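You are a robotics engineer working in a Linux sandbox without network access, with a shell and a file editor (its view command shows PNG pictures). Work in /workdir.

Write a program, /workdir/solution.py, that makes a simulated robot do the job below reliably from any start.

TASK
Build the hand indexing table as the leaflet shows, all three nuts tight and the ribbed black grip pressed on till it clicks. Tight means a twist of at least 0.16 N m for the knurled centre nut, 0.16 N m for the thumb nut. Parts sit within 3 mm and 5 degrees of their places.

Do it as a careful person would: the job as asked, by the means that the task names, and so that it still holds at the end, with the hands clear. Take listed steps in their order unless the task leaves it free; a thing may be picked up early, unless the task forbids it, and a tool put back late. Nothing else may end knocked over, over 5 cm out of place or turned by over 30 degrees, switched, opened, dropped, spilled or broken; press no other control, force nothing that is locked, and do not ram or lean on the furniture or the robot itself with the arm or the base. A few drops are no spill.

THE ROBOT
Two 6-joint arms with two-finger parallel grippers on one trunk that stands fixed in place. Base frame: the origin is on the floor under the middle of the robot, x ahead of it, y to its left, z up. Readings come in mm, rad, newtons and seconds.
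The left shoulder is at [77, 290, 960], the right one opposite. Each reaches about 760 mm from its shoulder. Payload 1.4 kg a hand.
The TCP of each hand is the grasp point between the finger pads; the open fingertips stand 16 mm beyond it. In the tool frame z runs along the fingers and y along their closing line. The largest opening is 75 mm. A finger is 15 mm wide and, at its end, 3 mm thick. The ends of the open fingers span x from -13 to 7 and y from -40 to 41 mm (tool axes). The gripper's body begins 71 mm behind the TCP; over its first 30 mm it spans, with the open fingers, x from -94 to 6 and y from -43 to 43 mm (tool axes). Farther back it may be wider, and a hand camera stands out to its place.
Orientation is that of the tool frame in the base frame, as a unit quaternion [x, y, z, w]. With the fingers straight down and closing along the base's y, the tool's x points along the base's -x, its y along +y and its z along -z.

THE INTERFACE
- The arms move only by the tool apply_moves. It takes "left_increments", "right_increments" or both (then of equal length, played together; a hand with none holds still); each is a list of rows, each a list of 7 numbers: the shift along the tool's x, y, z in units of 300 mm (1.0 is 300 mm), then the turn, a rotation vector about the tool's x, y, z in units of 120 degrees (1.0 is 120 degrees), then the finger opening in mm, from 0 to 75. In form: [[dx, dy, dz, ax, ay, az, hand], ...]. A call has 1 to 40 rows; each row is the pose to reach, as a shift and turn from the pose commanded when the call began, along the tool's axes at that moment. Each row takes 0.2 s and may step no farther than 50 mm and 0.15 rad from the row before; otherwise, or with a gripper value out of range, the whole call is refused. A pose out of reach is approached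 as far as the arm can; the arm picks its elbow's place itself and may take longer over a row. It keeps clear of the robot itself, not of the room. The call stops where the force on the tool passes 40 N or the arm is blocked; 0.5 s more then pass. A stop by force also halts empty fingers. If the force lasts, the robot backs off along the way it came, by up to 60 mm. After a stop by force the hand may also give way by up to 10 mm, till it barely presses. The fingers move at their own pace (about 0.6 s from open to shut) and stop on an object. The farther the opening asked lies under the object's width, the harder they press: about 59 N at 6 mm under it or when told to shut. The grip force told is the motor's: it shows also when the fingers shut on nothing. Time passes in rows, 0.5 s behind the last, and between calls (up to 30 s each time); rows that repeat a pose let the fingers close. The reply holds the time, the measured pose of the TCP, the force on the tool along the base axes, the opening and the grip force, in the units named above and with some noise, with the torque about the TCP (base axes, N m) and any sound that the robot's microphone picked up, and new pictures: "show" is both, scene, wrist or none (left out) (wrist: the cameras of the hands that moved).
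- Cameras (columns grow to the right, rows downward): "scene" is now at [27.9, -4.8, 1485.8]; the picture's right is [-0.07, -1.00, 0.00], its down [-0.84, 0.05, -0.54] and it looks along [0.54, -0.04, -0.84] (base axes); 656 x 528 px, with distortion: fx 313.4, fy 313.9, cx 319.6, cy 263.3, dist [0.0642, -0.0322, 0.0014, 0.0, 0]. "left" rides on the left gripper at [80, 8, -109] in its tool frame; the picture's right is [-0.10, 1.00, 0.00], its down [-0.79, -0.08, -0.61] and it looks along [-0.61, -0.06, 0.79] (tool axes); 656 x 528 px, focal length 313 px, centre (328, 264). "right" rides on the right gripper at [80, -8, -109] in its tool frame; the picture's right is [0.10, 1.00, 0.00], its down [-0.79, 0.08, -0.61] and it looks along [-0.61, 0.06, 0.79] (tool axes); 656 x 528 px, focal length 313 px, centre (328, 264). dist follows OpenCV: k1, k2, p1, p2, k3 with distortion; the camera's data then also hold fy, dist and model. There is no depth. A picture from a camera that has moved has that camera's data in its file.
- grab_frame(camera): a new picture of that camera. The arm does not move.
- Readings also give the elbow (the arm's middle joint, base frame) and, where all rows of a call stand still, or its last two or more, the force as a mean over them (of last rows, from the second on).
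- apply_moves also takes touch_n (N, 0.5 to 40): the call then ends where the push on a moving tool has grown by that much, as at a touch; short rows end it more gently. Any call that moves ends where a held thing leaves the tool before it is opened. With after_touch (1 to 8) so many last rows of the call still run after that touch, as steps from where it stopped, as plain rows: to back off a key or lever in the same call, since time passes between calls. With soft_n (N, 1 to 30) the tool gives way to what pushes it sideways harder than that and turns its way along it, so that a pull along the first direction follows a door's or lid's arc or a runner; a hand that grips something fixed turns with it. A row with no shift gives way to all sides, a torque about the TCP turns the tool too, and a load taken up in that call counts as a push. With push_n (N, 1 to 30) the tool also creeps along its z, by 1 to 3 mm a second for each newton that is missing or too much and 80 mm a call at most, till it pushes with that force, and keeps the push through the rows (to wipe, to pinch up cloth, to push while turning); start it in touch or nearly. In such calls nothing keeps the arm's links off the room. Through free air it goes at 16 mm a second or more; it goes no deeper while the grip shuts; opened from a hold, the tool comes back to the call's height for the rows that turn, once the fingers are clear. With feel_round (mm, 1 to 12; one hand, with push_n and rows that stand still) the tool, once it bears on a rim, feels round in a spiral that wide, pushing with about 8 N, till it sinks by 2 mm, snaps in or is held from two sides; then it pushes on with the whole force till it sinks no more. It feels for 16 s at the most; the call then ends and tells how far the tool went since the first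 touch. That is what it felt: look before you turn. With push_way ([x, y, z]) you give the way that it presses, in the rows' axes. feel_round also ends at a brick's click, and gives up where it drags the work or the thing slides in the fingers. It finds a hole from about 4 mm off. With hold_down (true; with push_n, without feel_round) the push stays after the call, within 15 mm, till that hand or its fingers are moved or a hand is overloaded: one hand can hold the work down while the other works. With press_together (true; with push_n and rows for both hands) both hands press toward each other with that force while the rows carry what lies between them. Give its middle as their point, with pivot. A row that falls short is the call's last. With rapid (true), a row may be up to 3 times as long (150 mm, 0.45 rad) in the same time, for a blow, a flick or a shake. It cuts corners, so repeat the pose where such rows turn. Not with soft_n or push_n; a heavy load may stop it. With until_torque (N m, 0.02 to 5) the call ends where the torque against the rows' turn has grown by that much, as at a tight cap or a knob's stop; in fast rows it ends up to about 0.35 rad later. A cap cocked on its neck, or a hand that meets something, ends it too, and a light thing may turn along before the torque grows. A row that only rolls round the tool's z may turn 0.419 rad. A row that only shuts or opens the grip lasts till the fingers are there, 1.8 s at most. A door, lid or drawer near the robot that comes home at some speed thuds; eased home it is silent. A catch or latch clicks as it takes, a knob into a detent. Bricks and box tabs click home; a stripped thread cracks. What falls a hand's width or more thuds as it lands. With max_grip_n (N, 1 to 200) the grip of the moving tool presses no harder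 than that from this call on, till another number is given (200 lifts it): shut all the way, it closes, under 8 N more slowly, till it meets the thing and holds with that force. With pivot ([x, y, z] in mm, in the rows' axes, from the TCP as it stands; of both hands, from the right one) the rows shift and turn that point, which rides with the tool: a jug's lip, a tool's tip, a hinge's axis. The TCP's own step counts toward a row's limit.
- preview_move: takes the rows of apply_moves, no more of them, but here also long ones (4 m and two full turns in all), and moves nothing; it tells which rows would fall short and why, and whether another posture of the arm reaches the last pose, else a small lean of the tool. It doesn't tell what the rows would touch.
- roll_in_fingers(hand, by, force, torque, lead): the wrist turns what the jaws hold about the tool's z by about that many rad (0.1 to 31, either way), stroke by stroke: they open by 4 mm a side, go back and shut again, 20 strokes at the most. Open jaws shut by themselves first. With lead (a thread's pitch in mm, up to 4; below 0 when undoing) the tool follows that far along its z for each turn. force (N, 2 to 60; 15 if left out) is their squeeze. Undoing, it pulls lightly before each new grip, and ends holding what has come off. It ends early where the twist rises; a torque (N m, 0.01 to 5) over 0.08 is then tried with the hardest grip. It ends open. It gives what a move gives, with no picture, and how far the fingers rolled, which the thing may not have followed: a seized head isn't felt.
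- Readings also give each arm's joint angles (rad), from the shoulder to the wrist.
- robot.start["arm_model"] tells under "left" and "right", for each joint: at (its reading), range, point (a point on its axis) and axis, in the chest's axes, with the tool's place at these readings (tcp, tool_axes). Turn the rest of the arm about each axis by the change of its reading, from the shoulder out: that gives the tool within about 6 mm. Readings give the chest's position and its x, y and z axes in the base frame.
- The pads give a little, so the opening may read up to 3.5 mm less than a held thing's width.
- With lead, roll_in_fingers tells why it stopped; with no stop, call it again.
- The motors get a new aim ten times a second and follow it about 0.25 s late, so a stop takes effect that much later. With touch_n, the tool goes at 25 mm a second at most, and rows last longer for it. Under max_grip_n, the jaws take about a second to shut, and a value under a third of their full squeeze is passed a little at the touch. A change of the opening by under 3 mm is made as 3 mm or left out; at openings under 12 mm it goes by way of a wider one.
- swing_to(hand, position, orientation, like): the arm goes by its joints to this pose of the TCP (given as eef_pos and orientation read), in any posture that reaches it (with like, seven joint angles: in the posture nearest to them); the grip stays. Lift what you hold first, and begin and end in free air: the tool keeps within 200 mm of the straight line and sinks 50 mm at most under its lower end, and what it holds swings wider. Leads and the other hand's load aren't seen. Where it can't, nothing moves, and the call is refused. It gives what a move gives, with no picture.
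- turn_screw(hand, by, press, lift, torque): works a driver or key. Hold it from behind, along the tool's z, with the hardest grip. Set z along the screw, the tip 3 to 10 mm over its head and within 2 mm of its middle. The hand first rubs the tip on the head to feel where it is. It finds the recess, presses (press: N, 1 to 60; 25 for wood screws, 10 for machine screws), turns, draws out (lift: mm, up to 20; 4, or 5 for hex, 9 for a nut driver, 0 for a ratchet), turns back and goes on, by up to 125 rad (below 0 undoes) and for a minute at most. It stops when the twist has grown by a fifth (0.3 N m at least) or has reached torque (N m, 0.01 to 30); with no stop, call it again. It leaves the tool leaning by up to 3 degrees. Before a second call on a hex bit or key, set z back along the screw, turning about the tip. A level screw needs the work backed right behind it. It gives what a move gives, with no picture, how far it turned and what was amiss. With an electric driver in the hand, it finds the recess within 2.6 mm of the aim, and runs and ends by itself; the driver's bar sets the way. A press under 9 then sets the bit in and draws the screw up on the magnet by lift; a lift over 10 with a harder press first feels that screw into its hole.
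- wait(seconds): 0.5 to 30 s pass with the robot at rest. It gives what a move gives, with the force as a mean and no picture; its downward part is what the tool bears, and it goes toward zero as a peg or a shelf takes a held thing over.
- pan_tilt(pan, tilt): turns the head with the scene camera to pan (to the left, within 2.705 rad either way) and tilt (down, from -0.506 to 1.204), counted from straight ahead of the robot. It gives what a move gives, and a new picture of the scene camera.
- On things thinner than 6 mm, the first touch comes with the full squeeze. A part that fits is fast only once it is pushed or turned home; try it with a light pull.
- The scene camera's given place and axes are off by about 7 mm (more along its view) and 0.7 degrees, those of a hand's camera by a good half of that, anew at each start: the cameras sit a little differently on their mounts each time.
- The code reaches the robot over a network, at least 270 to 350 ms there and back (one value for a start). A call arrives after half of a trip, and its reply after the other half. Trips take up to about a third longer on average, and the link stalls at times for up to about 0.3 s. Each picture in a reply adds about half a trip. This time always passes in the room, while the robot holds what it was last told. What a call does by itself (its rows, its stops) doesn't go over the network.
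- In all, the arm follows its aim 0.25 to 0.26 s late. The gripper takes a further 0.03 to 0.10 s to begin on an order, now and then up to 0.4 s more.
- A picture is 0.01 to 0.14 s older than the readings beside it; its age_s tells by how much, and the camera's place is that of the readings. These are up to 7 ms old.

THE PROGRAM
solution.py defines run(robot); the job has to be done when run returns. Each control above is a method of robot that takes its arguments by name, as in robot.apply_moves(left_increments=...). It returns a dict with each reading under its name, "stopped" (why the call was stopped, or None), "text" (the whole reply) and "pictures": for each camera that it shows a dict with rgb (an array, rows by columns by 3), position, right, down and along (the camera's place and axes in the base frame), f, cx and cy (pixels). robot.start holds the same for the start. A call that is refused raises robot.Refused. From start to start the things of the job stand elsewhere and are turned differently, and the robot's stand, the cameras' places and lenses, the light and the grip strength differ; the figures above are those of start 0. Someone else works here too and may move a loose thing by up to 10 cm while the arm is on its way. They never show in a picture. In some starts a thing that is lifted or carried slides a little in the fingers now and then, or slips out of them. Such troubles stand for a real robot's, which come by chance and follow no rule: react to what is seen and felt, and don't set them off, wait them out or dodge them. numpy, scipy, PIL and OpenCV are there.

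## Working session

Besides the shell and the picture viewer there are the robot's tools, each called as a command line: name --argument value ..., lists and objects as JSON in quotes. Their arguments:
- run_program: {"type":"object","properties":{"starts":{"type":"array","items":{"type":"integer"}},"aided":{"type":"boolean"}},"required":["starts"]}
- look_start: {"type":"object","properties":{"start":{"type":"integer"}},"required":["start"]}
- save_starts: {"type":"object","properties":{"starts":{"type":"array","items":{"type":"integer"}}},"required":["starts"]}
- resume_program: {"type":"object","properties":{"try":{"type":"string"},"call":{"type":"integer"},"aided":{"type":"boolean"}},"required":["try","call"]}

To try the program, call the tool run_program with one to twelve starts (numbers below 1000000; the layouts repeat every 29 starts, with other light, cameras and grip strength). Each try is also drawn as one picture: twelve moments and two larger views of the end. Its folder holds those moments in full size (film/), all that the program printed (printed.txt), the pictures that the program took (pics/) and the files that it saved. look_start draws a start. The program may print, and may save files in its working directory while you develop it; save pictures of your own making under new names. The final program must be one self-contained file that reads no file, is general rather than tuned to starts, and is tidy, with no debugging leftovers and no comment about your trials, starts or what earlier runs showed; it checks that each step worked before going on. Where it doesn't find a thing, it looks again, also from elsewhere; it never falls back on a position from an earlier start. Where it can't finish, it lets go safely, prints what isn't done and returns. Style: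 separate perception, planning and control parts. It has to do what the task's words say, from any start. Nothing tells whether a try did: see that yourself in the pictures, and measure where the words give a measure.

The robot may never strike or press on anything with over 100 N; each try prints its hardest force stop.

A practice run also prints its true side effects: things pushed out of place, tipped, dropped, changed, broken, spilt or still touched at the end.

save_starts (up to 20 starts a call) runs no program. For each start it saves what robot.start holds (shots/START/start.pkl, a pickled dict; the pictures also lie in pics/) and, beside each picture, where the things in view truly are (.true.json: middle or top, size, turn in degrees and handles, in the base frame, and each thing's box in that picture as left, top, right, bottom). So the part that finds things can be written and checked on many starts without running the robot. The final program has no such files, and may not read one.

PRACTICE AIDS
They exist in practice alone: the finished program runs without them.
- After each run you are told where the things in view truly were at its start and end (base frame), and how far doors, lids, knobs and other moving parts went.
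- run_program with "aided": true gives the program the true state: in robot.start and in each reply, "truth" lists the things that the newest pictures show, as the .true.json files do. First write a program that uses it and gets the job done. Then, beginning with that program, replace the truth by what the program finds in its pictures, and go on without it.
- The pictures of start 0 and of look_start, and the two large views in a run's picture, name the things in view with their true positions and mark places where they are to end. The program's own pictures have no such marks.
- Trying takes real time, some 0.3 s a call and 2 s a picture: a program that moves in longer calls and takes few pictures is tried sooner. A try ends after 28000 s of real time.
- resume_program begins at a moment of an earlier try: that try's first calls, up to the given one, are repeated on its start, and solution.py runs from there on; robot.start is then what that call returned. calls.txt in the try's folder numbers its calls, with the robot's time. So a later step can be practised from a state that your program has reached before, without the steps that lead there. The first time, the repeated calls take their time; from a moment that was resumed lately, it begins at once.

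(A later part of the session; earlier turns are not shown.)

run_program --starts '[124,125,126,127,128,129,130,131,132,133,134,135]'

```text
start 124: the program ran to its end; ended at 1956 s after 688 calls; force stops 0; side effects: none; picture: runs/037_start124/film.png
truly, at the start (base frame, mm): thrust bearing middle [394.0, 73.0, 748.0], turned -180.0 degrees; worm wheel middle [364.0, 265.0, 755.0], turned 66.0 degrees; slotted face plate middle [558.0, 153.0, 753.0], turned -167.0 degrees; worm shaft middle [562.0, -192.0, 760.0], turned 5.0 degrees; half shell middle [324.0, -23.0, 748.0], turned -30.0 degrees; saddle clamp middle [384.0, 170.0, 748.0], turned -42.0 degrees; half shell middle [577.0, 31.0, 748.0], turned 65.0 degrees; saddle clamp middle [345.0, -414.0, 748.0], turned 41.0 degrees; thumb nut middle [365.0, -299.0, 747.0], turned 28.0 degrees; thumb nut middle [307.0, -98.0, 747.0], turned -161.0 degrees; knurled centre nut middle [585.0, -60.0, 747.0], turned 76.0 degrees; ribbed hand grip middle [407.0, -218.0, 764.0], turned -55.0 degrees; knob holder middle [408.0, -219.0, 744.0], turned -55.0 degrees; worm holder middle [561.0, -182.0, 751.0], turned -88.0 degrees; sample gear middle [405.0, -488.0, 749.0], turned -90.0 degrees
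truly, at the end (base frame, mm): thrust bearing middle [505.0, -27.0, 762.0], turned 161.0 degrees; worm wheel middle [505.0, -27.0, 786.0], turned 149.0 degrees; slotted face plate middle [505.0, -27.0, 814.0], turned -180.0 degrees; worm shaft middle [461.0, -37.0, 777.0], turned 180.0 degrees; half shell middle [461.0, -71.0, 769.0], turned -90.0 degrees; saddle clamp middle [461.0, 17.0, 785.0], turned -90.0 degrees; half shell middle [461.0, 17.0, 769.0], turned 90.0 degrees; saddle clamp middle [462.0, -71.0, 785.0], turned -90.0 degrees; thumb nut middle [444.0, 17.0, 800.0], turned -163.0 degrees; thumb nut middle [444.0, -71.0, 800.0], turned -61.0 degrees; knurled centre nut middle [505.0, -27.0, 834.0], turned -50.0 degrees; ribbed hand grip middle [461.0, -100.0, 777.0], turned -180.0 degrees; sample gear middle [405.0, -488.0, 749.0], turned -90.0 degrees; brown sample mailer left inner wall middle [400.0, -587.0, 741.0], turned to 0.0 degrees (shut 90.0, open 0.0); brown sample mailer left front ear middle [315.0, -663.0, 741.0], turned to -0.0 degrees (shut 90.0, open 0.0); brown sample mailer left wall top middle [400.0, -620.0, 741.0], turned to 0.0 degrees (shut 90.0, open 0.0)
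truly, parts that move: brown sample mailer left inner wall turns from 90 (shut) to 0 (open) degrees: 0 at the start, 0 to 0 on the way, 0 at the end; brown sample mailer left wall top turns from 90 (shut) to 0 (open) degrees: 0 at the start, 0 to 0 on the way, 0 at the end; brown sample mailer left outer wall turns from 90 (shut) to 0 (open) degrees: -0 at the start, -0 to -0 on the way, -0 at the end; brown sample mailer left front ear turns from 90 (shut) to 0 (open) degrees: -0 at the start, -0 to -0 on the way, -0 at the end
half shell: let go on purpose
hand grip: let go on purpose
face plate: let go on purpose
centre nut: the fingers have come off it and are 0.0 mm apart
The table is built.

start 125: the program ran to its end; ended at 2643 s after 876 calls; force stops 0; side effects: none; picture: runs/037_start125/film.png
truly, at the start (base frame, mm): thrust bearing middle [375.0, -157.0, 748.0], turned -104.0 degrees; worm wheel middle [368.0, 318.0, 755.0], turned 116.0 degrees; slotted face plate middle [512.0, 232.0, 753.0], turned 31.0 degrees; worm shaft middle [551.0, -137.0, 760.0], turned -1.0 degrees; half shell middle [372.0, 104.0, 748.0], turned -82.0 degrees; saddle clamp middle [285.0, -87.0, 748.0], turned -38.0 degrees; half shell middle [336.0, -246.0, 748.0], turned 131.0 degrees; saddle clamp middle [556.0, -339.0, 748.0], turned 173.0 degrees; thumb nut middle [346.0, -365.0, 747.0], turned -137.0 degrees; thumb nut middle [352.0, 23.0, 747.0], turned 43.0 degrees; knurled centre nut middle [581.0, 27.0, 747.0], turned -83.0 degrees; ribbed hand grip middle [451.0, -220.0, 764.0], turned -96.0 degrees; knob holder middle [451.0, -221.0, 744.0], turned -96.0 degrees; sample gear middle [405.0, -388.0, 749.0], turned -90.0 degrees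; worm holder middle [552.0, -127.0, 751.0], turned -94.0 degrees; brown sample mailer left inner wall middle [400.0, -487.0, 741.0], turned to 0.0 degrees (shut 90.0, open 0.0)
truly, at the end (base frame, mm): thrust bearing middle [505.0, 73.0, 762.0], turned -85.0 degrees; worm wheel middle [505.0, 73.0, 786.0], turned 175.0 degrees; slotted face plate middle [505.0, 73.0, 814.0], turned -179.0 degrees; worm shaft middle [462.0, 64.0, 777.0], turned 0.0 degrees; half shell middle [461.0, 117.0, 769.0], turned -90.0 degrees; saddle clamp middle [461.0, 29.0, 785.0], turned -90.0 degrees; half shell middle [461.0, 29.0, 769.0], turned 90.0 degrees; saddle clamp middle [461.0, 117.0, 785.0], turned 90.0 degrees; thumb nut middle [444.0, 29.0, 800.0], turned 33.0 degrees; thumb nut middle [444.0, 117.0, 800.0], turned 163.0 degrees; knurled centre nut middle [505.0, 73.0, 834.0], turned 99.0 degrees; ribbed hand grip middle [461.0, 1.0, 777.0], turned 180.0 degrees; sample gear middle [405.0, -388.0, 749.0], turned -90.0 degrees; brown sample mailer left front ear middle [314.0, -563.0, 741.0], turned to -0.0 degrees (shut 90.0, open 0.0); brown sample mailer left inner wall middle [400.0, -487.0, 741.0], turned to 0.0 degrees (shut 90.0, open 0.0); brown sample mailer left wall top middle [400.0, -520.0, 741.0], turned to 0.0 degrees (shut 90.0, open 0.0)
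truly, parts that move: brown sample mailer left inner wall turns from 90 (shut) to 0 (open) degrees: 0 at the start, 0 to 0 on the way, 0 at the end; brown sample mailer left front ear turns from 90 (shut) to 0 (open) degrees: -0 at the start, -0 to -0 on the way, -0 at the end; brown sample mailer left wall top turns from 90 (shut) to 0 (open) degrees: 0 at the start, 0 to 0 on the way, 0 at the end; brown sample mailer left back ear turns from 90 (shut) to 0 (open) degrees: 0 at the start, 0 to 0 on the way, 0 at the end; brown sample mailer left lid wing turns from 90 (shut) to 0 (open) degrees: 0 at the start, 0 to 0 on the way, 0 at the end
half shell: let go on purpose
half shell: let go on purpose
saddle clamp: let go on purpose
thumb nut: the fingers have come off it and are 0.0 mm apart
thumb nut: let go on purpose
thumb nut: the right arm stopped: stopped in row 4 (right hand): the held thing left the tool; the commanded pose is now the measured one
thumb nut: it isn't where it was
thumb nut: it isn't where it was
thumb nut: it isn't where it was
thumb nut: it isn't where it was
thumb nut: it isn't where it was
thumb nut: the fingers closed to 13.8 mm instead of 24.581249352098233
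hand grip: let go on purpose
centre nut: let go on purpose
The table is built.

start 126: the program ran to its end; ended at 1600 s after 560 calls; force stops 0; side effects: none; picture: runs/037_start126/film.png
truly, at the start (base frame, mm): thrust bearing middle [408.0, 47.0, 748.0], turned 70.0 degrees; worm wheel middle [649.0, 157.0, 755.0], turned -143.0 degrees; slotted face plate middle [519.0, 305.0, 753.0], turned 62.0 degrees; worm shaft middle [640.0, -207.0, 760.0], turned -2.0 degrees; half shell middle [532.0, -132.0, 748.0], turned -130.0 degrees; saddle clamp middle [446.0, -81.0, 748.0], turned 21.0 degrees; half shell middle [482.0, -279.0, 748.0], turned 67.0 degrees; saddle clamp middle [475.0, 121.0, 748.0], turned 151.0 degrees; thumb nut middle [393.0, -94.0, 747.0], turned -175.0 degrees; thumb nut middle [493.0, -70.0, 747.0], turned -134.0 degrees; knurled centre nut middle [564.0, 181.0, 747.0], turned 129.0 degrees; ribbed hand grip middle [563.0, -213.0, 764.0], turned -98.0 degrees; knob holder middle [563.0, -214.0, 744.0], turned -98.0 degrees; sample gear middle [455.0, -438.0, 749.0], turned -90.0 degrees; worm holder middle [641.0, -197.0, 751.0], turned -94.0 degrees
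truly, at the end (base frame, mm): thrust bearing middle [555.0, 23.0, 762.0], turned 81.0 degrees; worm wheel middle [555.0, 23.0, 786.0], turned -163.0 degrees; slotted face plate middle [555.0, 23.0, 814.0], turned 0.0 degrees; worm shaft middle [512.0, 14.0, 777.0], turned 180.0 degrees; half shell middle [512.0, 67.0, 769.0], turned -90.0 degrees; saddle clamp middle [511.0, -21.0, 785.0], turned 90.0 degrees; half shell middle [511.0, -21.0, 769.0], turned 90.0 degrees; saddle clamp middle [511.0, 67.0, 785.0], turned 90.0 degrees; thumb nut middle [494.0, -21.0, 800.0], turned -57.0 degrees; thumb nut middle [494.0, 67.0, 800.0], turned -2.0 degrees; knurled centre nut middle [555.0, 23.0, 834.0], turned -1.0 degrees; ribbed hand grip middle [511.0, -49.0, 777.0], turned 180.0 degrees; sample gear middle [455.0, -438.0, 749.0], turned -90.0 degrees; brown sample mailer left front ear middle [365.0, -613.0, 741.0], turned to -0.0 degrees (shut 90.0, open 0.0); brown sample mailer left inner wall middle [450.0, -537.0, 741.0], turned to 0.0 degrees (shut 90.0, open 0.0); brown sample mailer left wall top middle [450.0, -570.0, 741.0], turned to 0.0 degrees (shut 90.0, open 0.0)
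truly, parts that move: brown sample mailer left front ear turns from 90 (shut) to 0 (open) degrees: -0 at the start, -0 to -0 on the way, -0 at the end; brown sample mailer left inner wall turns from 90 (shut) to 0 (open) degrees: 0 at the start, 0 to 0 on the way, 0 at the end; brown sample mailer left wall top turns from 90 (shut) to 0 (open) degrees: 0 at the start, 0 to 0 on the way, 0 at the end; brown sample mailer left outer wall turns from 90 (shut) to 0 (open) degrees: -0 at the start, -0 to -0 on the way, -0 at the end
worm shaft: let go on purpose
hand grip: let go on purpose
centre nut: let go on purpose
The table is built.

start 127: the program ran to its end; ended at 2067 s after 720 calls; force stops 0; side effects: none; picture: runs/037_start127/film.png
truly, at the start (base frame, mm): thrust bearing middle [358.0, 63.0, 748.0], turned 10.0 degrees; worm wheel middle [519.0, 376.0, 755.0], turned -125.0 degrees; slotted face plate middle [514.0, 252.0, 753.0], turned 80.0 degrees; worm shaft middle [574.0, -29.0, 760.0], turned -5.0 degrees; half shell middle [333.0, -67.0, 748.0], turned 155.0 degrees; saddle clamp middle [640.0, 122.0, 748.0], turned -136.0 degrees; half shell middle [527.0, -125.0, 748.0], turned -101.0 degrees; saddle clamp middle [372.0, -191.0, 748.0], turned 170.0 degrees; thumb nut middle [439.0, -268.0, 747.0], turned -177.0 degrees; thumb nut middle [444.0, 37.0, 747.0], turned 179.0 degrees; knurled centre nut middle [435.0, 386.0, 747.0], turned 58.0 degrees; ribbed hand grip middle [417.0, -104.0, 764.0], turned -56.0 degrees; knob holder middle [418.0, -105.0, 744.0], turned -56.0 degrees; sample gear middle [455.0, -338.0, 749.0], turned -90.0 degrees; worm holder middle [575.0, -19.0, 751.0], turned -97.0 degrees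; brown sample mailer left inner wall middle [450.0, -437.0, 741.0], turned to 0.0 degrees (shut 90.0, open 0.0)
truly, at the end (base frame, mm): worm wheel middle [555.0, 123.0, 786.0], turned -156.0 degrees; slotted face plate middle [555.0, 123.0, 814.0], turned 90.0 degrees; worm shaft middle [511.0, 114.0, 777.0], turned 180.0 degrees; half shell middle [511.0, 167.0, 769.0], turned -90.0 degrees; saddle clamp middle [511.0, 167.0, 785.0], turned -91.0 degrees; half shell middle [511.0, 79.0, 769.0], turned -90.0 degrees; saddle clamp middle [511.0, 79.0, 785.0], turned -90.0 degrees; thumb nut middle [494.0, 79.0, 800.0], turned -9.0 degrees; thumb nut middle [494.0, 167.0, 800.0], turned -152.0 degrees; knurled centre nut middle [555.0, 123.0, 834.0], turned -34.0 degrees; ribbed hand grip middle [511.0, 51.0, 777.0], turned 0.0 degrees; brown sample mailer left front ear middle [365.0, -513.0, 741.0], turned to -0.0 degrees (shut 90.0, open 0.0); brown sample mailer left inner wall middle [450.0, -437.0, 741.0], turned to 0.0 degrees (shut 90.0, open 0.0); brown sample mailer left wall top middle [450.0, -470.0, 741.0], turned to 0.0 degrees (shut 90.0, open 0.0); sample gear middle [455.0, -338.0, 749.0], turned -90.0 degrees; brown sample mailer left outer wall middle [450.0, -504.0, 741.0], turned to -0.0 degrees (shut 90.0, open 0.0)
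truly, parts that move: brown sample mailer left inner wall turns from 90 (shut) to 0 (open) degrees: 0 at the start, 0 to 0 on the way, 0 at the end; brown sample mailer left front ear turns from 90 (shut) to 0 (open) degrees: -0 at the start, -0 to -0 on the way, -0 at the end; brown sample mailer left wall top turns from 90 (shut) to 0 (open) degrees: 0 at the start, 0 to 0 on the way, 0 at the end; brown sample mailer left outer wall turns from 90 (shut) to 0 (open) degrees: -0 at the start, -0 to -0 on the way, -0 at the end
thrust bearing: let go on purpose
worm shaft: let go on purpose
thumb nut: let go on purpose
centre nut: let go on purpose
The table is built.

start 128: the program ran to its end; ended at 2137 s after 770 calls; force stops 1, the hardest at 40 N; side effects: none; picture: runs/037_start128/film.png
truly, at the start (base frame, mm): thrust bearing middle [372.0, 303.0, 748.0], turned -79.0 degrees; worm wheel middle [382.0, 401.0, 755.0], turned 151.0 degrees; slotted face plate middle [572.0, 398.0, 753.0], turned 180.0 degrees; worm shaft middle [625.0, 6.0, 760.0], turned 18.0 degrees; half shell middle [385.0, 222.0, 748.0], turned -155.0 degrees; saddle clamp middle [761.0, -101.0, 748.0], turned 66.0 degrees; half shell middle [400.0, -177.0, 748.0], turned -91.0 degrees; saddle clamp middle [535.0, 2.0, 748.0], turned -41.0 degrees; thumb nut middle [443.0, 162.0, 747.0], turned 100.0 degrees; thumb nut middle [528.0, 63.0, 747.0], turned -60.0 degrees; knurled centre nut middle [579.0, 285.0, 747.0], turned -19.0 degrees; ribbed hand grip middle [458.0, -11.0, 764.0], turned -84.0 degrees; knob holder middle [458.0, -12.0, 744.0], turned -84.0 degrees; sample gear middle [455.0, -288.0, 749.0], turned -90.0 degrees; brown sample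 mailer left inner wall middle [450.0, -387.0, 741.0], turned to 0.0 degrees (shut 90.0, open 0.0)
truly, at the end (base frame, mm): thrust bearing middle [555.0, 173.0, 762.0], turned -134.0 degrees; worm wheel middle [555.0, 173.0, 786.0], turned -18.0 degrees; slotted face plate middle [555.0, 173.0, 814.0], turned -179.0 degrees; worm shaft middle [511.0, 164.0, 777.0], turned 179.0 degrees; half shell middle [511.0, 217.0, 769.0], turned -90.0 degrees; saddle clamp middle [511.0, 217.0, 785.0], turned -89.0 degrees; half shell middle [511.0, 129.0, 769.0], turned 90.0 degrees; saddle clamp middle [511.0, 129.0, 785.0], turned -90.0 degrees; thumb nut middle [494.0, 217.0, 800.0], turned -124.0 degrees; thumb nut middle [494.0, 129.0, 800.0], turned -30.0 degrees; knurled centre nut middle [555.0, 173.0, 834.0], turned -123.0 degrees; ribbed hand grip middle [511.0, 101.0, 777.0], turned 0.0 degrees; brown sample mailer left front ear middle [364.0, -463.0, 741.0], turned to -0.0 degrees (shut 90.0, open 0.0); brown sample mailer front wall middle [363.0, -583.0, 741.0], turned to 0.0 degrees (shut 90.0, open 0.0); brown sample mailer left wall top middle [450.0, -420.0, 741.0], turned to 0.0 degrees (shut 90.0, open 0.0); brown sample mailer left outer wall middle [450.0, -454.0, 741.0], turned to -0.0 degrees (shut 90.0, open 0.0)
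truly, parts that move: brown sample mailer left inner wall turns from 90 (shut) to 0 (open) degrees: 0 at the start, 0 to 0 on the way, 0 at the end; brown sample mailer left front ear turns from 90 (shut) to 0 (open) degrees: -0 at the start, -0 to -0 on the way, -0 at the end; brown sample mailer front wall turns from 90 (shut) to 0 (open) degrees: 0 at the start, 0 to 0 on the way, 0 at the end; brown sample mailer left outer wall turns from 90 (shut) to 0 (open) degrees: -0 at the start, -0 to -0 on the way, -0 at the end; brown sample mailer left wall top turns from 90 (shut) to 0 (open) degrees: 0 at the start, 0 to 0 on the way, 0 at the end
thrust bearing: it has slid too far in the fingers
worm wheel: the left arm stopped: stopped in row 10 (left hand): the held thing left the tool; the commanded pose is now the measured one
half shell: let go on purpose
saddle clamp: let go on purpose
saddle clamp: the fingertips slide over it
thumb nut: let go on purpose
centre nut: the left arm stopped: stopped in row 2 (left hand): the force on the tool passed its limit at 40 N (the readings are from after the stop); the commanded pose is now the measured one
The table is built.

start 129: the program ran to its end; ended at 1533 s after 565 calls; force stops 0; side effects: none; picture: runs/037_start129/film.png
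truly, at the start (base frame, mm): thrust bearing middle [265.0, 181.0, 748.0], turned 143.0 degrees; worm wheel middle [331.0, 325.0, 755.0], turned -144.0 degrees; slotted face plate middle [476.0, 326.0, 753.0], turned -154.0 degrees; worm shaft middle [509.0, -113.0, 760.0], turned 2.0 degrees; half shell middle [243.0, -66.0, 748.0], turned -25.0 degrees; saddle clamp middle [287.0, 21.0, 748.0], turned 65.0 degrees; half shell middle [227.0, -171.0, 748.0], turned 50.0 degrees; saddle clamp middle [404.0, -166.0, 748.0], turned -61.0 degrees; thumb nut middle [315.0, 105.0, 747.0], turned 71.0 degrees; thumb nut middle [347.0, 158.0, 747.0], turned 170.0 degrees; knurled centre nut middle [571.0, 73.0, 747.0], turned -96.0 degrees; ribbed hand grip middle [332.0, -188.0, 764.0], turned -118.0 degrees; knob holder middle [332.0, -188.0, 744.0], turned -118.0 degrees; worm holder middle [509.0, -103.0, 751.0], turned -91.0 degrees; sample gear middle [355.0, -338.0, 749.0], turned -90.0 degrees; brown sample mailer left inner wall middle [350.0, -437.0, 741.0], turned to 0.0 degrees (shut 90.0, open 0.0)
truly, at the end (base frame, mm): slotted face plate middle [455.0, 123.0, 814.0], turned -180.0 degrees; worm shaft middle [411.0, 114.0, 777.0], turned 180.0 degrees; half shell middle [411.0, 167.0, 769.0], turned 90.0 degrees; saddle clamp middle [412.0, 79.0, 785.0], turned 90.0 degrees; half shell middle [411.0, 79.0, 769.0], turned -90.0 degrees; saddle clamp middle [412.0, 167.0, 785.0], turned -90.0 degrees; thumb nut middle [394.0, 167.0, 800.0], turned -145.0 degrees; thumb nut middle [394.0, 79.0, 800.0], turned -118.0 degrees; knurled centre nut middle [455.0, 123.0, 834.0], turned -123.0 degrees; ribbed hand grip middle [411.0, 51.0, 777.0], turned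 0.0 degrees; brown sample mailer left front ear middle [264.0, -513.0, 741.0], turned to -0.0 degrees (shut 90.0, open 0.0); brown sample mailer left inner wall middle [350.0, -437.0, 741.0], turned to 0.0 degrees (shut 90.0, open 0.0); brown sample mailer left wall top middle [350.0, -470.0, 741.0], turned to 0.0 degrees (shut 90.0, open 0.0); brown sample mailer left outer wall middle [350.0, -504.0, 741.0], turned to -0.0 degrees (shut 90.0, open 0.0); sample gear middle [355.0, -338.0, 749.0], turned -90.0 degrees; brown sample mailer left back ear middle [436.0, -513.0, 741.0], turned to 0.0 degrees (shut 90.0, open 0.0)
truly, parts that move: brown sample mailer left inner wall turns from 90 (shut) to 0 (open) degrees: 0 at the start, 0 to 0 on the way, 0 at the end; brown sample mailer left front ear turns from 90 (shut) to 0 (open) degrees: -0 at the start, -0 to -0 on the way, -0 at the end; brown sample mailer left wall top turns from 90 (shut) to 0 (open) degrees: 0 at the start, 0 to 0 on the way, 0 at the end; brown sample mailer left outer wall turns from 90 (shut) to 0 (open) degrees: -0 at the start, -0 to -0 on the way, -0 at the end; brown sample mailer left back ear turns from 90 (shut) to 0 (open) degrees: 0 at the start, 0 to 0 on the way, 0 at the end
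saddle clamp: the left arm stopped: stopped in row 5 (left hand): the held thing left the tool; the commanded pose is now the measured one
face plate: let go on purpose
centre nut: let go on purpose
centre nut: the fingers have come off it and are 0.0 mm apart
The table is built.

start 130: the program ran to its end; ended at 1547 s after 566 calls; force stops 0; side effects: none; picture: runs/037_start130/film.png
truly, at the start (base frame, mm): thrust bearing middle [283.0, 230.0, 748.0], turned -64.0 degrees; worm wheel middle [316.0, -4.0, 755.0], turned -97.0 degrees; slotted face plate middle [448.0, 263.0, 753.0], turned -167.0 degrees; worm shaft middle [489.0, -110.0, 760.0], turned 2.0 degrees; half shell middle [410.0, -315.0, 748.0], turned -70.0 degrees; saddle clamp middle [381.0, -164.0, 748.0], turned -11.0 degrees; half shell middle [398.0, -246.0, 748.0], turned -37.0 degrees; saddle clamp middle [297.0, -186.0, 748.0], turned 26.0 degrees; thumb nut middle [560.0, -86.0, 747.0], turned -156.0 degrees; thumb nut middle [512.0, -290.0, 747.0], turned -1.0 degrees; knurled centre nut middle [451.0, 130.0, 747.0], turned 54.0 degrees; ribbed hand grip middle [582.0, -300.0, 764.0], turned -76.0 degrees; worm holder middle [489.0, -100.0, 751.0], turned -91.0 degrees; sample gear middle [405.0, -438.0, 749.0], turned -90.0 degrees; knob holder middle [582.0, -301.0, 744.0], turned -76.0 degrees
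truly, at the end (base frame, mm): thrust bearing middle [505.0, 23.0, 762.0], turned -120.0 degrees; worm wheel middle [505.0, 23.0, 786.0], turned 40.0 degrees; slotted face plate middle [505.0, 23.0, 814.0], turned -90.0 degrees; worm shaft middle [461.0, 14.0, 777.0], turned 0.0 degrees; half shell middle [461.0, -21.0, 769.0], turned -90.0 degrees; saddle clamp middle [461.0, -21.0, 785.0], turned 90.0 degrees; half shell middle [461.0, 67.0, 769.0], turned -90.0 degrees; saddle clamp middle [461.0, 67.0, 785.0], turned 90.0 degrees; thumb nut middle [444.0, 67.0, 800.0], turned -7.0 degrees; thumb nut middle [444.0, -21.0, 800.0], turned 173.0 degrees; knurled centre nut middle [505.0, 23.0, 834.0], turned 30.0 degrees; ribbed hand grip middle [461.0, -49.0, 777.0], turned 180.0 degrees; sample gear middle [405.0, -438.0, 749.0], turned -90.0 degrees; brown sample mailer left inner wall middle [400.0, -537.0, 741.0], turned to 0.0 degrees (shut 90.0, open 0.0); brown sample mailer left front ear middle [315.0, -613.0, 741.0], turned to -0.0 degrees (shut 90.0, open 0.0); brown sample mailer left wall top middle [400.0, -570.0, 741.0], turned to 0.0 degrees (shut 90.0, open 0.0)
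truly, parts that move: brown sample mailer left inner wall turns from 90 (shut) to 0 (open) degrees: 0 at the start, 0 to 0 on the way, 0 at the end; brown sample mailer left front ear turns from 90 (shut) to 0 (open) degrees: -0 at the start, -0 to -0 on the way, -0 at the end; brown sample mailer left wall top turns from 90 (shut) to 0 (open) degrees: 0 at the start, 0 to 0 on the way, 0 at the end; brown sample mailer left outer wall turns from 90 (shut) to 0 (open) degrees: -0 at the start, -0 to -0 on the way, -0 at the end
thrust bearing: let go on purpose
hand grip: it doesn't lie as it did a moment ago
hand grip: let go on purpose
The table is built.

start 131: the program ran to its end; ended at 472 s after 192 calls; force stops 0; side effects: wt worm is still touched; picture: runs/037_start131/film.png
truly, at the start (base frame, mm): thrust bearing middle [560.0, 56.0, 748.0], turned -112.0 degrees; worm wheel middle [359.0, 160.0, 755.0], turned -124.0 degrees; slotted face plate middle [541.0, 359.0, 753.0], turned 91.0 degrees; worm shaft middle [415.0, -97.0, 760.0], turned 23.0 degrees; half shell middle [234.0, 171.0, 748.0], turned -161.0 degrees; saddle clamp middle [493.0, -51.0, 748.0], turned -115.0 degrees; half shell middle [463.0, 162.0, 748.0], turned 56.0 degrees; saddle clamp middle [302.0, -73.0, 748.0], turned 18.0 degrees; thumb nut middle [295.0, 61.0, 747.0], turned -165.0 degrees; thumb nut middle [622.0, -259.0, 747.0], turned -131.0 degrees; knurled centre nut middle [478.0, 228.0, 747.0], turned 98.0 degrees; ribbed hand grip middle [308.0, -165.0, 764.0], turned -65.0 degrees; knob holder middle [308.0, -166.0, 744.0], turned -65.0 degrees; worm holder middle [412.0, -87.0, 751.0], turned -70.0 degrees; sample gear middle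 [355.0, -388.0, 749.0], turned -90.0 degrees; brown sample mailer left inner wall middle [350.0, -487.0, 741.0], turned to 0.0 degrees (shut 90.0, open 0.0)
truly, at the end (base frame, mm): thrust bearing middle [455.0, 73.0, 762.0], turned -129.0 degrees; worm wheel middle [455.0, 73.0, 786.0], turned -32.0 degrees; worm shaft middle [446.0, 16.0, 859.0], turned -98.0 degrees; half shell middle [411.0, 29.0, 769.0], turned 90.0 degrees; saddle clamp middle [493.0, -51.0, 748.0], turned -115.0 degrees; half shell middle [412.0, 117.0, 769.0], turned 90.0 degrees; saddle clamp middle [302.0, -73.0, 748.0], turned 18.0 degrees; thumb nut middle [295.0, 61.0, 747.0], turned -165.0 degrees; thumb nut middle [622.0, -259.0, 747.0], turned -131.0 degrees; ribbed hand grip middle [308.0, -165.0, 764.0], turned -65.0 degrees; worm holder middle [433.0, -57.0, 751.0], turned -89.0 degrees; knob holder middle [308.0, -166.0, 744.0], turned -65.0 degrees; sample gear middle [355.0, -388.0, 749.0], turned -90.0 degrees; brown sample mailer left inner wall middle [350.0, -487.0, 741.0], turned to 0.0 degrees (shut 90.0, open 0.0); brown sample mailer left wall top middle [350.0, -520.0, 741.0], turned to 0.0 degrees (shut 90.0, open 0.0); brown sample mailer left front ear middle [264.0, -563.0, 741.0], turned to -0.0 degrees (shut 90.0, open 0.0)
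truly, parts that move: brown sample mailer left inner wall turns from 90 (shut) to 0 (open) degrees: 0 at the start, 0 to 0 on the way, 0 at the end; brown sample mailer left wall top turns from 90 (shut) to 0 (open) degrees: 0 at the start, 0 to 0 on the way, 0 at the end; brown sample mailer left front ear turns from 90 (shut) to 0 (open) degrees: -0 at the start, -0 to -0 on the way, -0 at the end; brown sample mailer left outer wall turns from 90 (shut) to 0 (open) degrees: -0 at the start, -0 to -0 on the way, -0 at the end; brown sample mailer left lid wing turns from 90 (shut) to 0 (open) degrees: 0 at the start, 0 to 0 on the way, 0 at the end
thrust bearing: let go on purpose
worm shaft: the left hand is held off its way
worm shaft: there is no place to lay it down
worm shaft: there is no place to lay it down
worm shaft: there is no place to lay it down
worm shaft: there is no place to lay it down
worm shaft: there is no place to lay it down
worm shaft: there is no place to lay it down
worm shaft: there is no place to lay it down
worm shaft: there is no place to lay it down
worm shaft: there is no place to lay it down
worm shaft: given up
Not fitted: worm shaft, saddle clamp, saddle clamp, thumb nut, thumb nut, hand grip, face plate, centre nut

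start 132: the program ran to its end; ended at 1790 s after 659 calls; force stops 0; side effects: none; picture: runs/037_start132/film.png
truly, at the start (base frame, mm): thrust bearing middle [602.0, 110.0, 748.0], turned -173.0 degrees; worm wheel middle [547.0, 349.0, 755.0], turned 30.0 degrees; slotted face plate middle [457.0, 224.0, 753.0], turned -21.0 degrees; worm shaft middle [569.0, -128.0, 760.0], turned 8.0 degrees; half shell middle [345.0, 134.0, 748.0], turned 179.0 degrees; saddle clamp middle [539.0, -15.0, 748.0], turned 129.0 degrees; half shell middle [268.0, -119.0, 748.0], turned 2.0 degrees; saddle clamp middle [455.0, -316.0, 748.0], turned -126.0 degrees; thumb nut middle [393.0, 53.0, 747.0], turned 100.0 degrees; thumb nut middle [340.0, -40.0, 747.0], turned -40.0 degrees; knurled centre nut middle [336.0, 41.0, 747.0], turned -4.0 degrees; ribbed hand grip middle [399.0, -214.0, 764.0], turned -116.0 degrees; knob holder middle [399.0, -214.0, 744.0], turned -116.0 degrees; sample gear middle [405.0, -388.0, 749.0], turned -90.0 degrees; worm holder middle [568.0, -118.0, 751.0], turned -84.0 degrees; brown sample mailer left inner wall middle [400.0, -487.0, 741.0], turned to 0.0 degrees (shut 90.0, open 0.0)
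truly, at the end (base frame, mm): worm wheel middle [505.0, 73.0, 786.0], turned 1.0 degrees; slotted face plate middle [505.0, 73.0, 814.0], turned 180.0 degrees; worm shaft middle [461.0, 64.0, 777.0], turned -180.0 degrees; half shell middle [461.0, 117.0, 769.0], turned -90.0 degrees; saddle clamp middle [461.0, 117.0, 785.0], turned 91.0 degrees; half shell middle [461.0, 29.0, 769.0], turned 90.0 degrees; saddle clamp middle [462.0, 29.0, 785.0], turned -90.0 degrees; thumb nut middle [444.0, 29.0, 800.0], turned -132.0 degrees; thumb nut middle [444.0, 117.0, 800.0], turned 105.0 degrees; knurled centre nut middle [505.0, 73.0, 834.0], turned -134.0 degrees; ribbed hand grip middle [461.0, 1.0, 777.0], turned 0.0 degrees; brown sample mailer left front ear middle [315.0, -563.0, 741.0], turned to -0.0 degrees (shut 90.0, open 0.0); brown sample mailer left inner wall middle [400.0, -487.0, 741.0], turned to 0.0 degrees (shut 90.0, open 0.0); sample gear middle [405.0, -388.0, 749.0], turned -90.0 degrees; brown sample mailer left wall top middle [400.0, -520.0, 741.0], turned to 0.0 degrees (shut 90.0, open 0.0); brown sample mailer left outer wall middle [400.0, -554.0, 741.0], turned to -0.0 degrees (shut 90.0, open 0.0)
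truly, parts that move: brown sample mailer left inner wall turns from 90 (shut) to 0 (open) degrees: 0 at the start, 0 to 0 on the way, 0 at the end; brown sample mailer left front ear turns from 90 (shut) to 0 (open) degrees: -0 at the start, -0 to -0 on the way, -0 at the end; brown sample mailer left wall top turns from 90 (shut) to 0 (open) degrees: 0 at the start, 0 to 0 on the way, 0 at the end; brown sample mailer left outer wall turns from 90 (shut) to 0 (open) degrees: -0 at the start, -0 to -0 on the way, -0 at the end
worm wheel: let go on purpose
worm shaft: let go on purpose
hand grip: let go on purpose
centre nut: let go on purpose
The table is built.

start 133: the program ran to its end; ended at 1626 s after 545 calls; force stops 0; side effects: none; picture: runs/037_start133/film.png
truly, at the start (base frame, mm): thrust bearing middle [449.0, 108.0, 748.0], turned 26.0 degrees; worm wheel middle [307.0, 206.0, 755.0], turned -14.0 degrees; slotted face plate middle [436.0, 309.0, 753.0], turned -122.0 degrees; worm shaft middle [505.0, -152.0, 760.0], turned -15.0 degrees; half shell middle [428.0, -123.0, 748.0], turned -119.0 degrees; saddle clamp middle [306.0, -306.0, 748.0], turned 19.0 degrees; half shell middle [225.0, 30.0, 748.0], turned -153.0 degrees; saddle clamp middle [439.0, -290.0, 748.0], turned -49.0 degrees; thumb nut middle [299.0, 23.0, 747.0], turned -62.0 degrees; thumb nut middle [240.0, -60.0, 747.0], turned -111.0 degrees; knurled centre nut middle [365.0, 98.0, 747.0], turned 123.0 degrees; ribbed hand grip middle [541.0, -263.0, 764.0], turned -93.0 degrees; worm holder middle [508.0, -143.0, 751.0], turned -108.0 degrees; hand table leaflet middle [667.0, 112.0, 873.0], turned -92.0 degrees; knob holder middle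 [541.0, -263.0, 744.0], turned -93.0 degrees; sample gear middle [355.0, -438.0, 749.0], turned -90.0 degrees
truly, at the end (base frame, mm): thrust bearing middle [455.0, 23.0, 762.0], turned 175.0 degrees; worm wheel middle [455.0, 23.0, 786.0], turned -126.0 degrees; slotted face plate middle [436.0, 309.0, 753.0], turned -122.0 degrees; worm shaft middle [411.0, 14.0, 777.0], turned -180.0 degrees; half shell middle [412.0, -21.0, 769.0], turned -89.0 degrees; saddle clamp middle [411.0, 67.0, 785.0], turned 90.0 degrees; half shell middle [411.0, 67.0, 769.0], turned 90.0 degrees; saddle clamp middle [411.0, -21.0, 785.0], turned 90.0 degrees; thumb nut middle [394.0, 67.0, 800.0], turned 67.0 degrees; thumb nut middle [394.0, -21.0, 800.0], turned -56.0 degrees; knurled centre nut middle [365.0, 98.0, 747.0], turned 123.0 degrees; ribbed hand grip middle [878.0, -414.0, 760.0], turned 147.0 degrees; sample gear middle [355.0, -438.0, 749.0], turned -90.0 degrees; brown sample mailer left inner wall middle [350.0, -537.0, 741.0], turned to 0.0 degrees (shut 90.0, open 0.0); brown sample mailer left wall top middle [350.0, -570.0, 741.0], turned to 0.0 degrees (shut 90.0, open 0.0); brown sample mailer left front ear middle [265.0, -613.0, 741.0], turned to -0.0 degrees (shut 90.0, open 0.0)
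truly, parts that move: brown sample mailer left inner wall turns from 90 (shut) to 0 (open) degrees: 0 at the start, 0 to 0 on the way, 0 at the end; brown sample mailer left wall top turns from 90 (shut) to 0 (open) degrees: 0 at the start, 0 to 0 on the way, 0 at the end; brown sample mailer left front ear turns from 90 (shut) to 0 (open) degrees: -0 at the start, -0 to -0 on the way, -0 at the end; brown sample mailer left outer wall turns from 90 (shut) to 0 (open) degrees: -0 at the start, -0 to -0 on the way, -0 at the end; brown sample mailer left back ear turns from 90 (shut) to 0 (open) degrees: 0 at the start, 0 to 0 on the way, 0 at the end
hand grip: let go on purpose
hand grip: it isn't where it was
hand grip: it doesn't lie as it did a moment ago
hand grip: the fingers closed to 0.0 mm instead of 21.25
hand grip: the fingers closed to 0.0 mm instead of 21.25
hand grip: there is no way to take it
hand grip: there is no way to take it
hand grip: there is no way to take it
hand grip: there is no way to take it
hand grip: there is no way to take it
hand grip: given up
Not fitted: hand grip, face plate, centre nut

start 134: the program ran to its end; ended at 4749 s after 1375 calls; force stops 0; side effects: none; picture: runs/037_start134/film.png
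truly, at the start (base frame, mm): thrust bearing middle [356.0, 104.0, 748.0], turned 73.0 degrees; worm wheel middle [338.0, 238.0, 755.0], turned -157.0 degrees; slotted face plate middle [578.0, 327.0, 753.0], turned -173.0 degrees; worm shaft middle [452.0, -168.0, 760.0], turned -7.0 degrees; half shell middle [601.0, -112.0, 748.0], turned -158.0 degrees; saddle clamp middle [395.0, -98.0, 748.0], turned -18.0 degrees; half shell middle [477.0, 115.0, 748.0], turned -148.0 degrees; saddle clamp middle [466.0, -47.0, 748.0], turned -97.0 degrees; thumb nut middle [291.0, -105.0, 747.0], turned 30.0 degrees; thumb nut middle [530.0, -50.0, 747.0], turned 26.0 degrees; knurled centre nut middle [556.0, 193.0, 747.0], turned 14.0 degrees; ribbed hand grip middle [455.0, -293.0, 764.0], turned -105.0 degrees; sample gear middle [405.0, -438.0, 749.0], turned -90.0 degrees; brown sample mailer left inner wall middle [400.0, -537.0, 741.0], turned to 0.0 degrees (shut 90.0, open 0.0); brown sample mailer left front ear middle [314.0, -613.0, 741.0], turned to -0.0 degrees (shut 90.0, open 0.0); brown sample mailer left wall top middle [400.0, -570.0, 741.0], turned to 0.0 degrees (shut 90.0, open 0.0)
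truly, at the end (base frame, mm): thrust bearing middle [505.0, 23.0, 762.0], turned 74.0 degrees; worm wheel middle [505.0, 23.0, 786.0], turned -74.0 degrees; slotted face plate middle [578.0, 327.0, 753.0], turned -173.0 degrees; worm shaft middle [461.0, 12.0, 777.0], turned 0.0 degrees; half shell middle [461.0, -21.0, 769.0], turned 90.0 degrees; saddle clamp middle [461.0, -21.0, 785.0], turned 90.0 degrees; half shell middle [461.0, 67.0, 769.0], turned -90.0 degrees; saddle clamp middle [462.0, 67.0, 785.0], turned -90.0 degrees; thumb nut middle [444.0, -21.0, 800.0], turned 150.0 degrees; thumb nut middle [444.0, 67.0, 800.0], turned 89.0 degrees; knurled centre nut middle [556.0, 193.0, 747.0], turned 14.0 degrees; ribbed hand grip middle [909.0, -375.0, 760.0], turned 7.0 degrees; sample gear middle [405.0, -438.0, 749.0], turned -90.0 degrees; brown sample mailer left inner wall middle [400.0, -537.0, 741.0], turned to 0.0 degrees (shut 90.0, open 0.0); brown sample mailer left front ear middle [314.0, -613.0, 741.0], turned to -0.0 degrees (shut 90.0, open 0.0); brown sample mailer left wall top middle [400.0, -570.0, 741.0], turned to 0.0 degrees (shut 90.0, open 0.0)
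truly, parts that move: brown sample mailer left inner wall turns from 90 (shut) to 0 (open) degrees: 0 at the start, 0 to 0 on the way, 0 at the end; brown sample mailer left front ear turns from 90 (shut) to 0 (open) degrees: -0 at the start, -0 to -0 on the way, -0 at the end; brown sample mailer left wall top turns from 90 (shut) to 0 (open) degrees: 0 at the start, 0 to 0 on the way, 0 at the end; brown sample mailer left outer wall turns from 90 (shut) to 0 (open) degrees: -0 at the start, -0 to -0 on the way, -0 at the end; brown sample mailer left back ear turns from 90 (shut) to 0 (open) degrees: 0 at the start, 0 to 0 on the way, 0 at the end; brown sample mailer left lid wing turns from 90 (shut) to 0 (open) degrees: 0 at the start, 0 to 0 on the way, 0 at the end
half shell: let go on purpose
half shell: the fingers closed to 25.3 mm instead of 22.499999999999996
thumb nut: the fingers have come off it and are 0.0 mm apart
hand grip: let go on purpose
hand grip: the hand grip isn't to be found
hand grip: it isn't where it was
hand grip: the hand grip isn't to be found
hand grip: it isn't where it was
hand grip: the hand grip isn't to be found
hand grip: it isn't where it was
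hand grip: the hand grip isn't to be found
hand grip: it isn't where it was
hand grip: the hand grip isn't to be found
hand grip: given up
Not fitted: hand grip, face plate, centre nut

start 135: the program ran to its end; ended at 599 s after 242 calls; force stops 0; side effects: wt worm is still touched; picture: runs/037_start135/film.png
truly, at the start (base frame, mm): thrust bearing middle [422.0, 201.0, 748.0], turned 161.0 degrees; worm wheel middle [349.0, 111.0, 755.0], turned 89.0 degrees; slotted face plate middle [339.0, 324.0, 753.0], turned 27.0 degrees; worm shaft middle [580.0, -77.0, 760.0], turned 3.0 degrees; half shell middle [461.0, -355.0, 748.0], turned -36.0 degrees; saddle clamp middle [354.0, -8.0, 748.0], turned -172.0 degrees; half shell middle [357.0, -129.0, 748.0], turned 64.0 degrees; saddle clamp middle [594.0, -222.0, 748.0], turned 151.0 degrees; thumb nut middle [476.0, -58.0, 747.0], turned -72.0 degrees; thumb nut middle [283.0, -50.0, 747.0], turned -111.0 degrees; knurled centre nut middle [242.0, 171.0, 747.0], turned -134.0 degrees; ribbed hand grip middle [436.0, -234.0, 764.0], turned -123.0 degrees; knob holder middle [436.0, -235.0, 744.0], turned -123.0 degrees; sample gear middle [355.0, -438.0, 749.0], turned -90.0 degrees; worm holder middle [580.0, -67.0, 751.0], turned -89.0 degrees; hand table leaflet middle [727.0, 84.0, 873.0], turned -94.0 degrees
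truly, at the end (base frame, mm): worm wheel middle [455.0, 23.0, 786.0], turned -19.0 degrees; slotted face plate middle [339.0, 324.0, 753.0], turned 27.0 degrees; worm shaft middle [390.0, 3.0, 789.0], turned -132.0 degrees; half shell middle [411.0, 67.0, 769.0], turned -90.0 degrees; saddle clamp middle [354.0, -8.0, 748.0], turned -172.0 degrees; half shell middle [412.0, -21.0, 769.0], turned 90.0 degrees; saddle clamp middle [594.0, -222.0, 748.0], turned 151.0 degrees; thumb nut middle [476.0, -58.0, 747.0], turned -72.0 degrees; thumb nut middle [283.0, -50.0, 747.0], turned -111.0 degrees; knurled centre nut middle [242.0, 171.0, 747.0], turned -134.0 degrees; ribbed hand grip middle [436.0, -234.0, 764.0], turned -123.0 degrees; worm holder middle [574.0, -65.0, 751.0], turned -84.0 degrees; knob holder middle [436.0, -235.0, 744.0], turned -123.0 degrees; hand table leaflet middle [727.0, 84.0, 873.0], turned -94.0 degrees; sample gear middle [355.0, -438.0, 749.0], turned -90.0 degrees
truly, parts that move: brown sample mailer left inner wall turns from 90 (shut) to 0 (open) degrees: 0 at the start, 0 to 0 on the way, 0 at the end; brown sample mailer left wall top turns from 90 (shut) to 0 (open) degrees: 0 at the start, 0 to 0 on the way, 0 at the end; brown sample mailer left outer wall turns from 90 (shut) to 0 (open) degrees: -0 at the start, -0 to -0 on the way, -0 at the end; brown sample mailer left front ear turns from 90 (shut) to 0 (open) degrees: -0 at the start, -0 to -0 on the way, -0 at the end
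half shell: let go on purpose
worm shaft: it has slid too far in the fingers
worm shaft: there is no place to lay it down
worm shaft: there is no place to lay it down
worm shaft: there is no place to lay it down
worm shaft: there is no place to lay it down
worm shaft: there is no place to lay it down
worm shaft: there is no place to lay it down
worm shaft: there is no place to lay it down
worm shaft: there is no place to lay it down
worm shaft: there is no place to lay it down
worm shaft: given up
Not fitted: worm shaft, saddle clamp, saddle clamp, thumb nut, thumb nut, hand grip, face plate, centre nut
```

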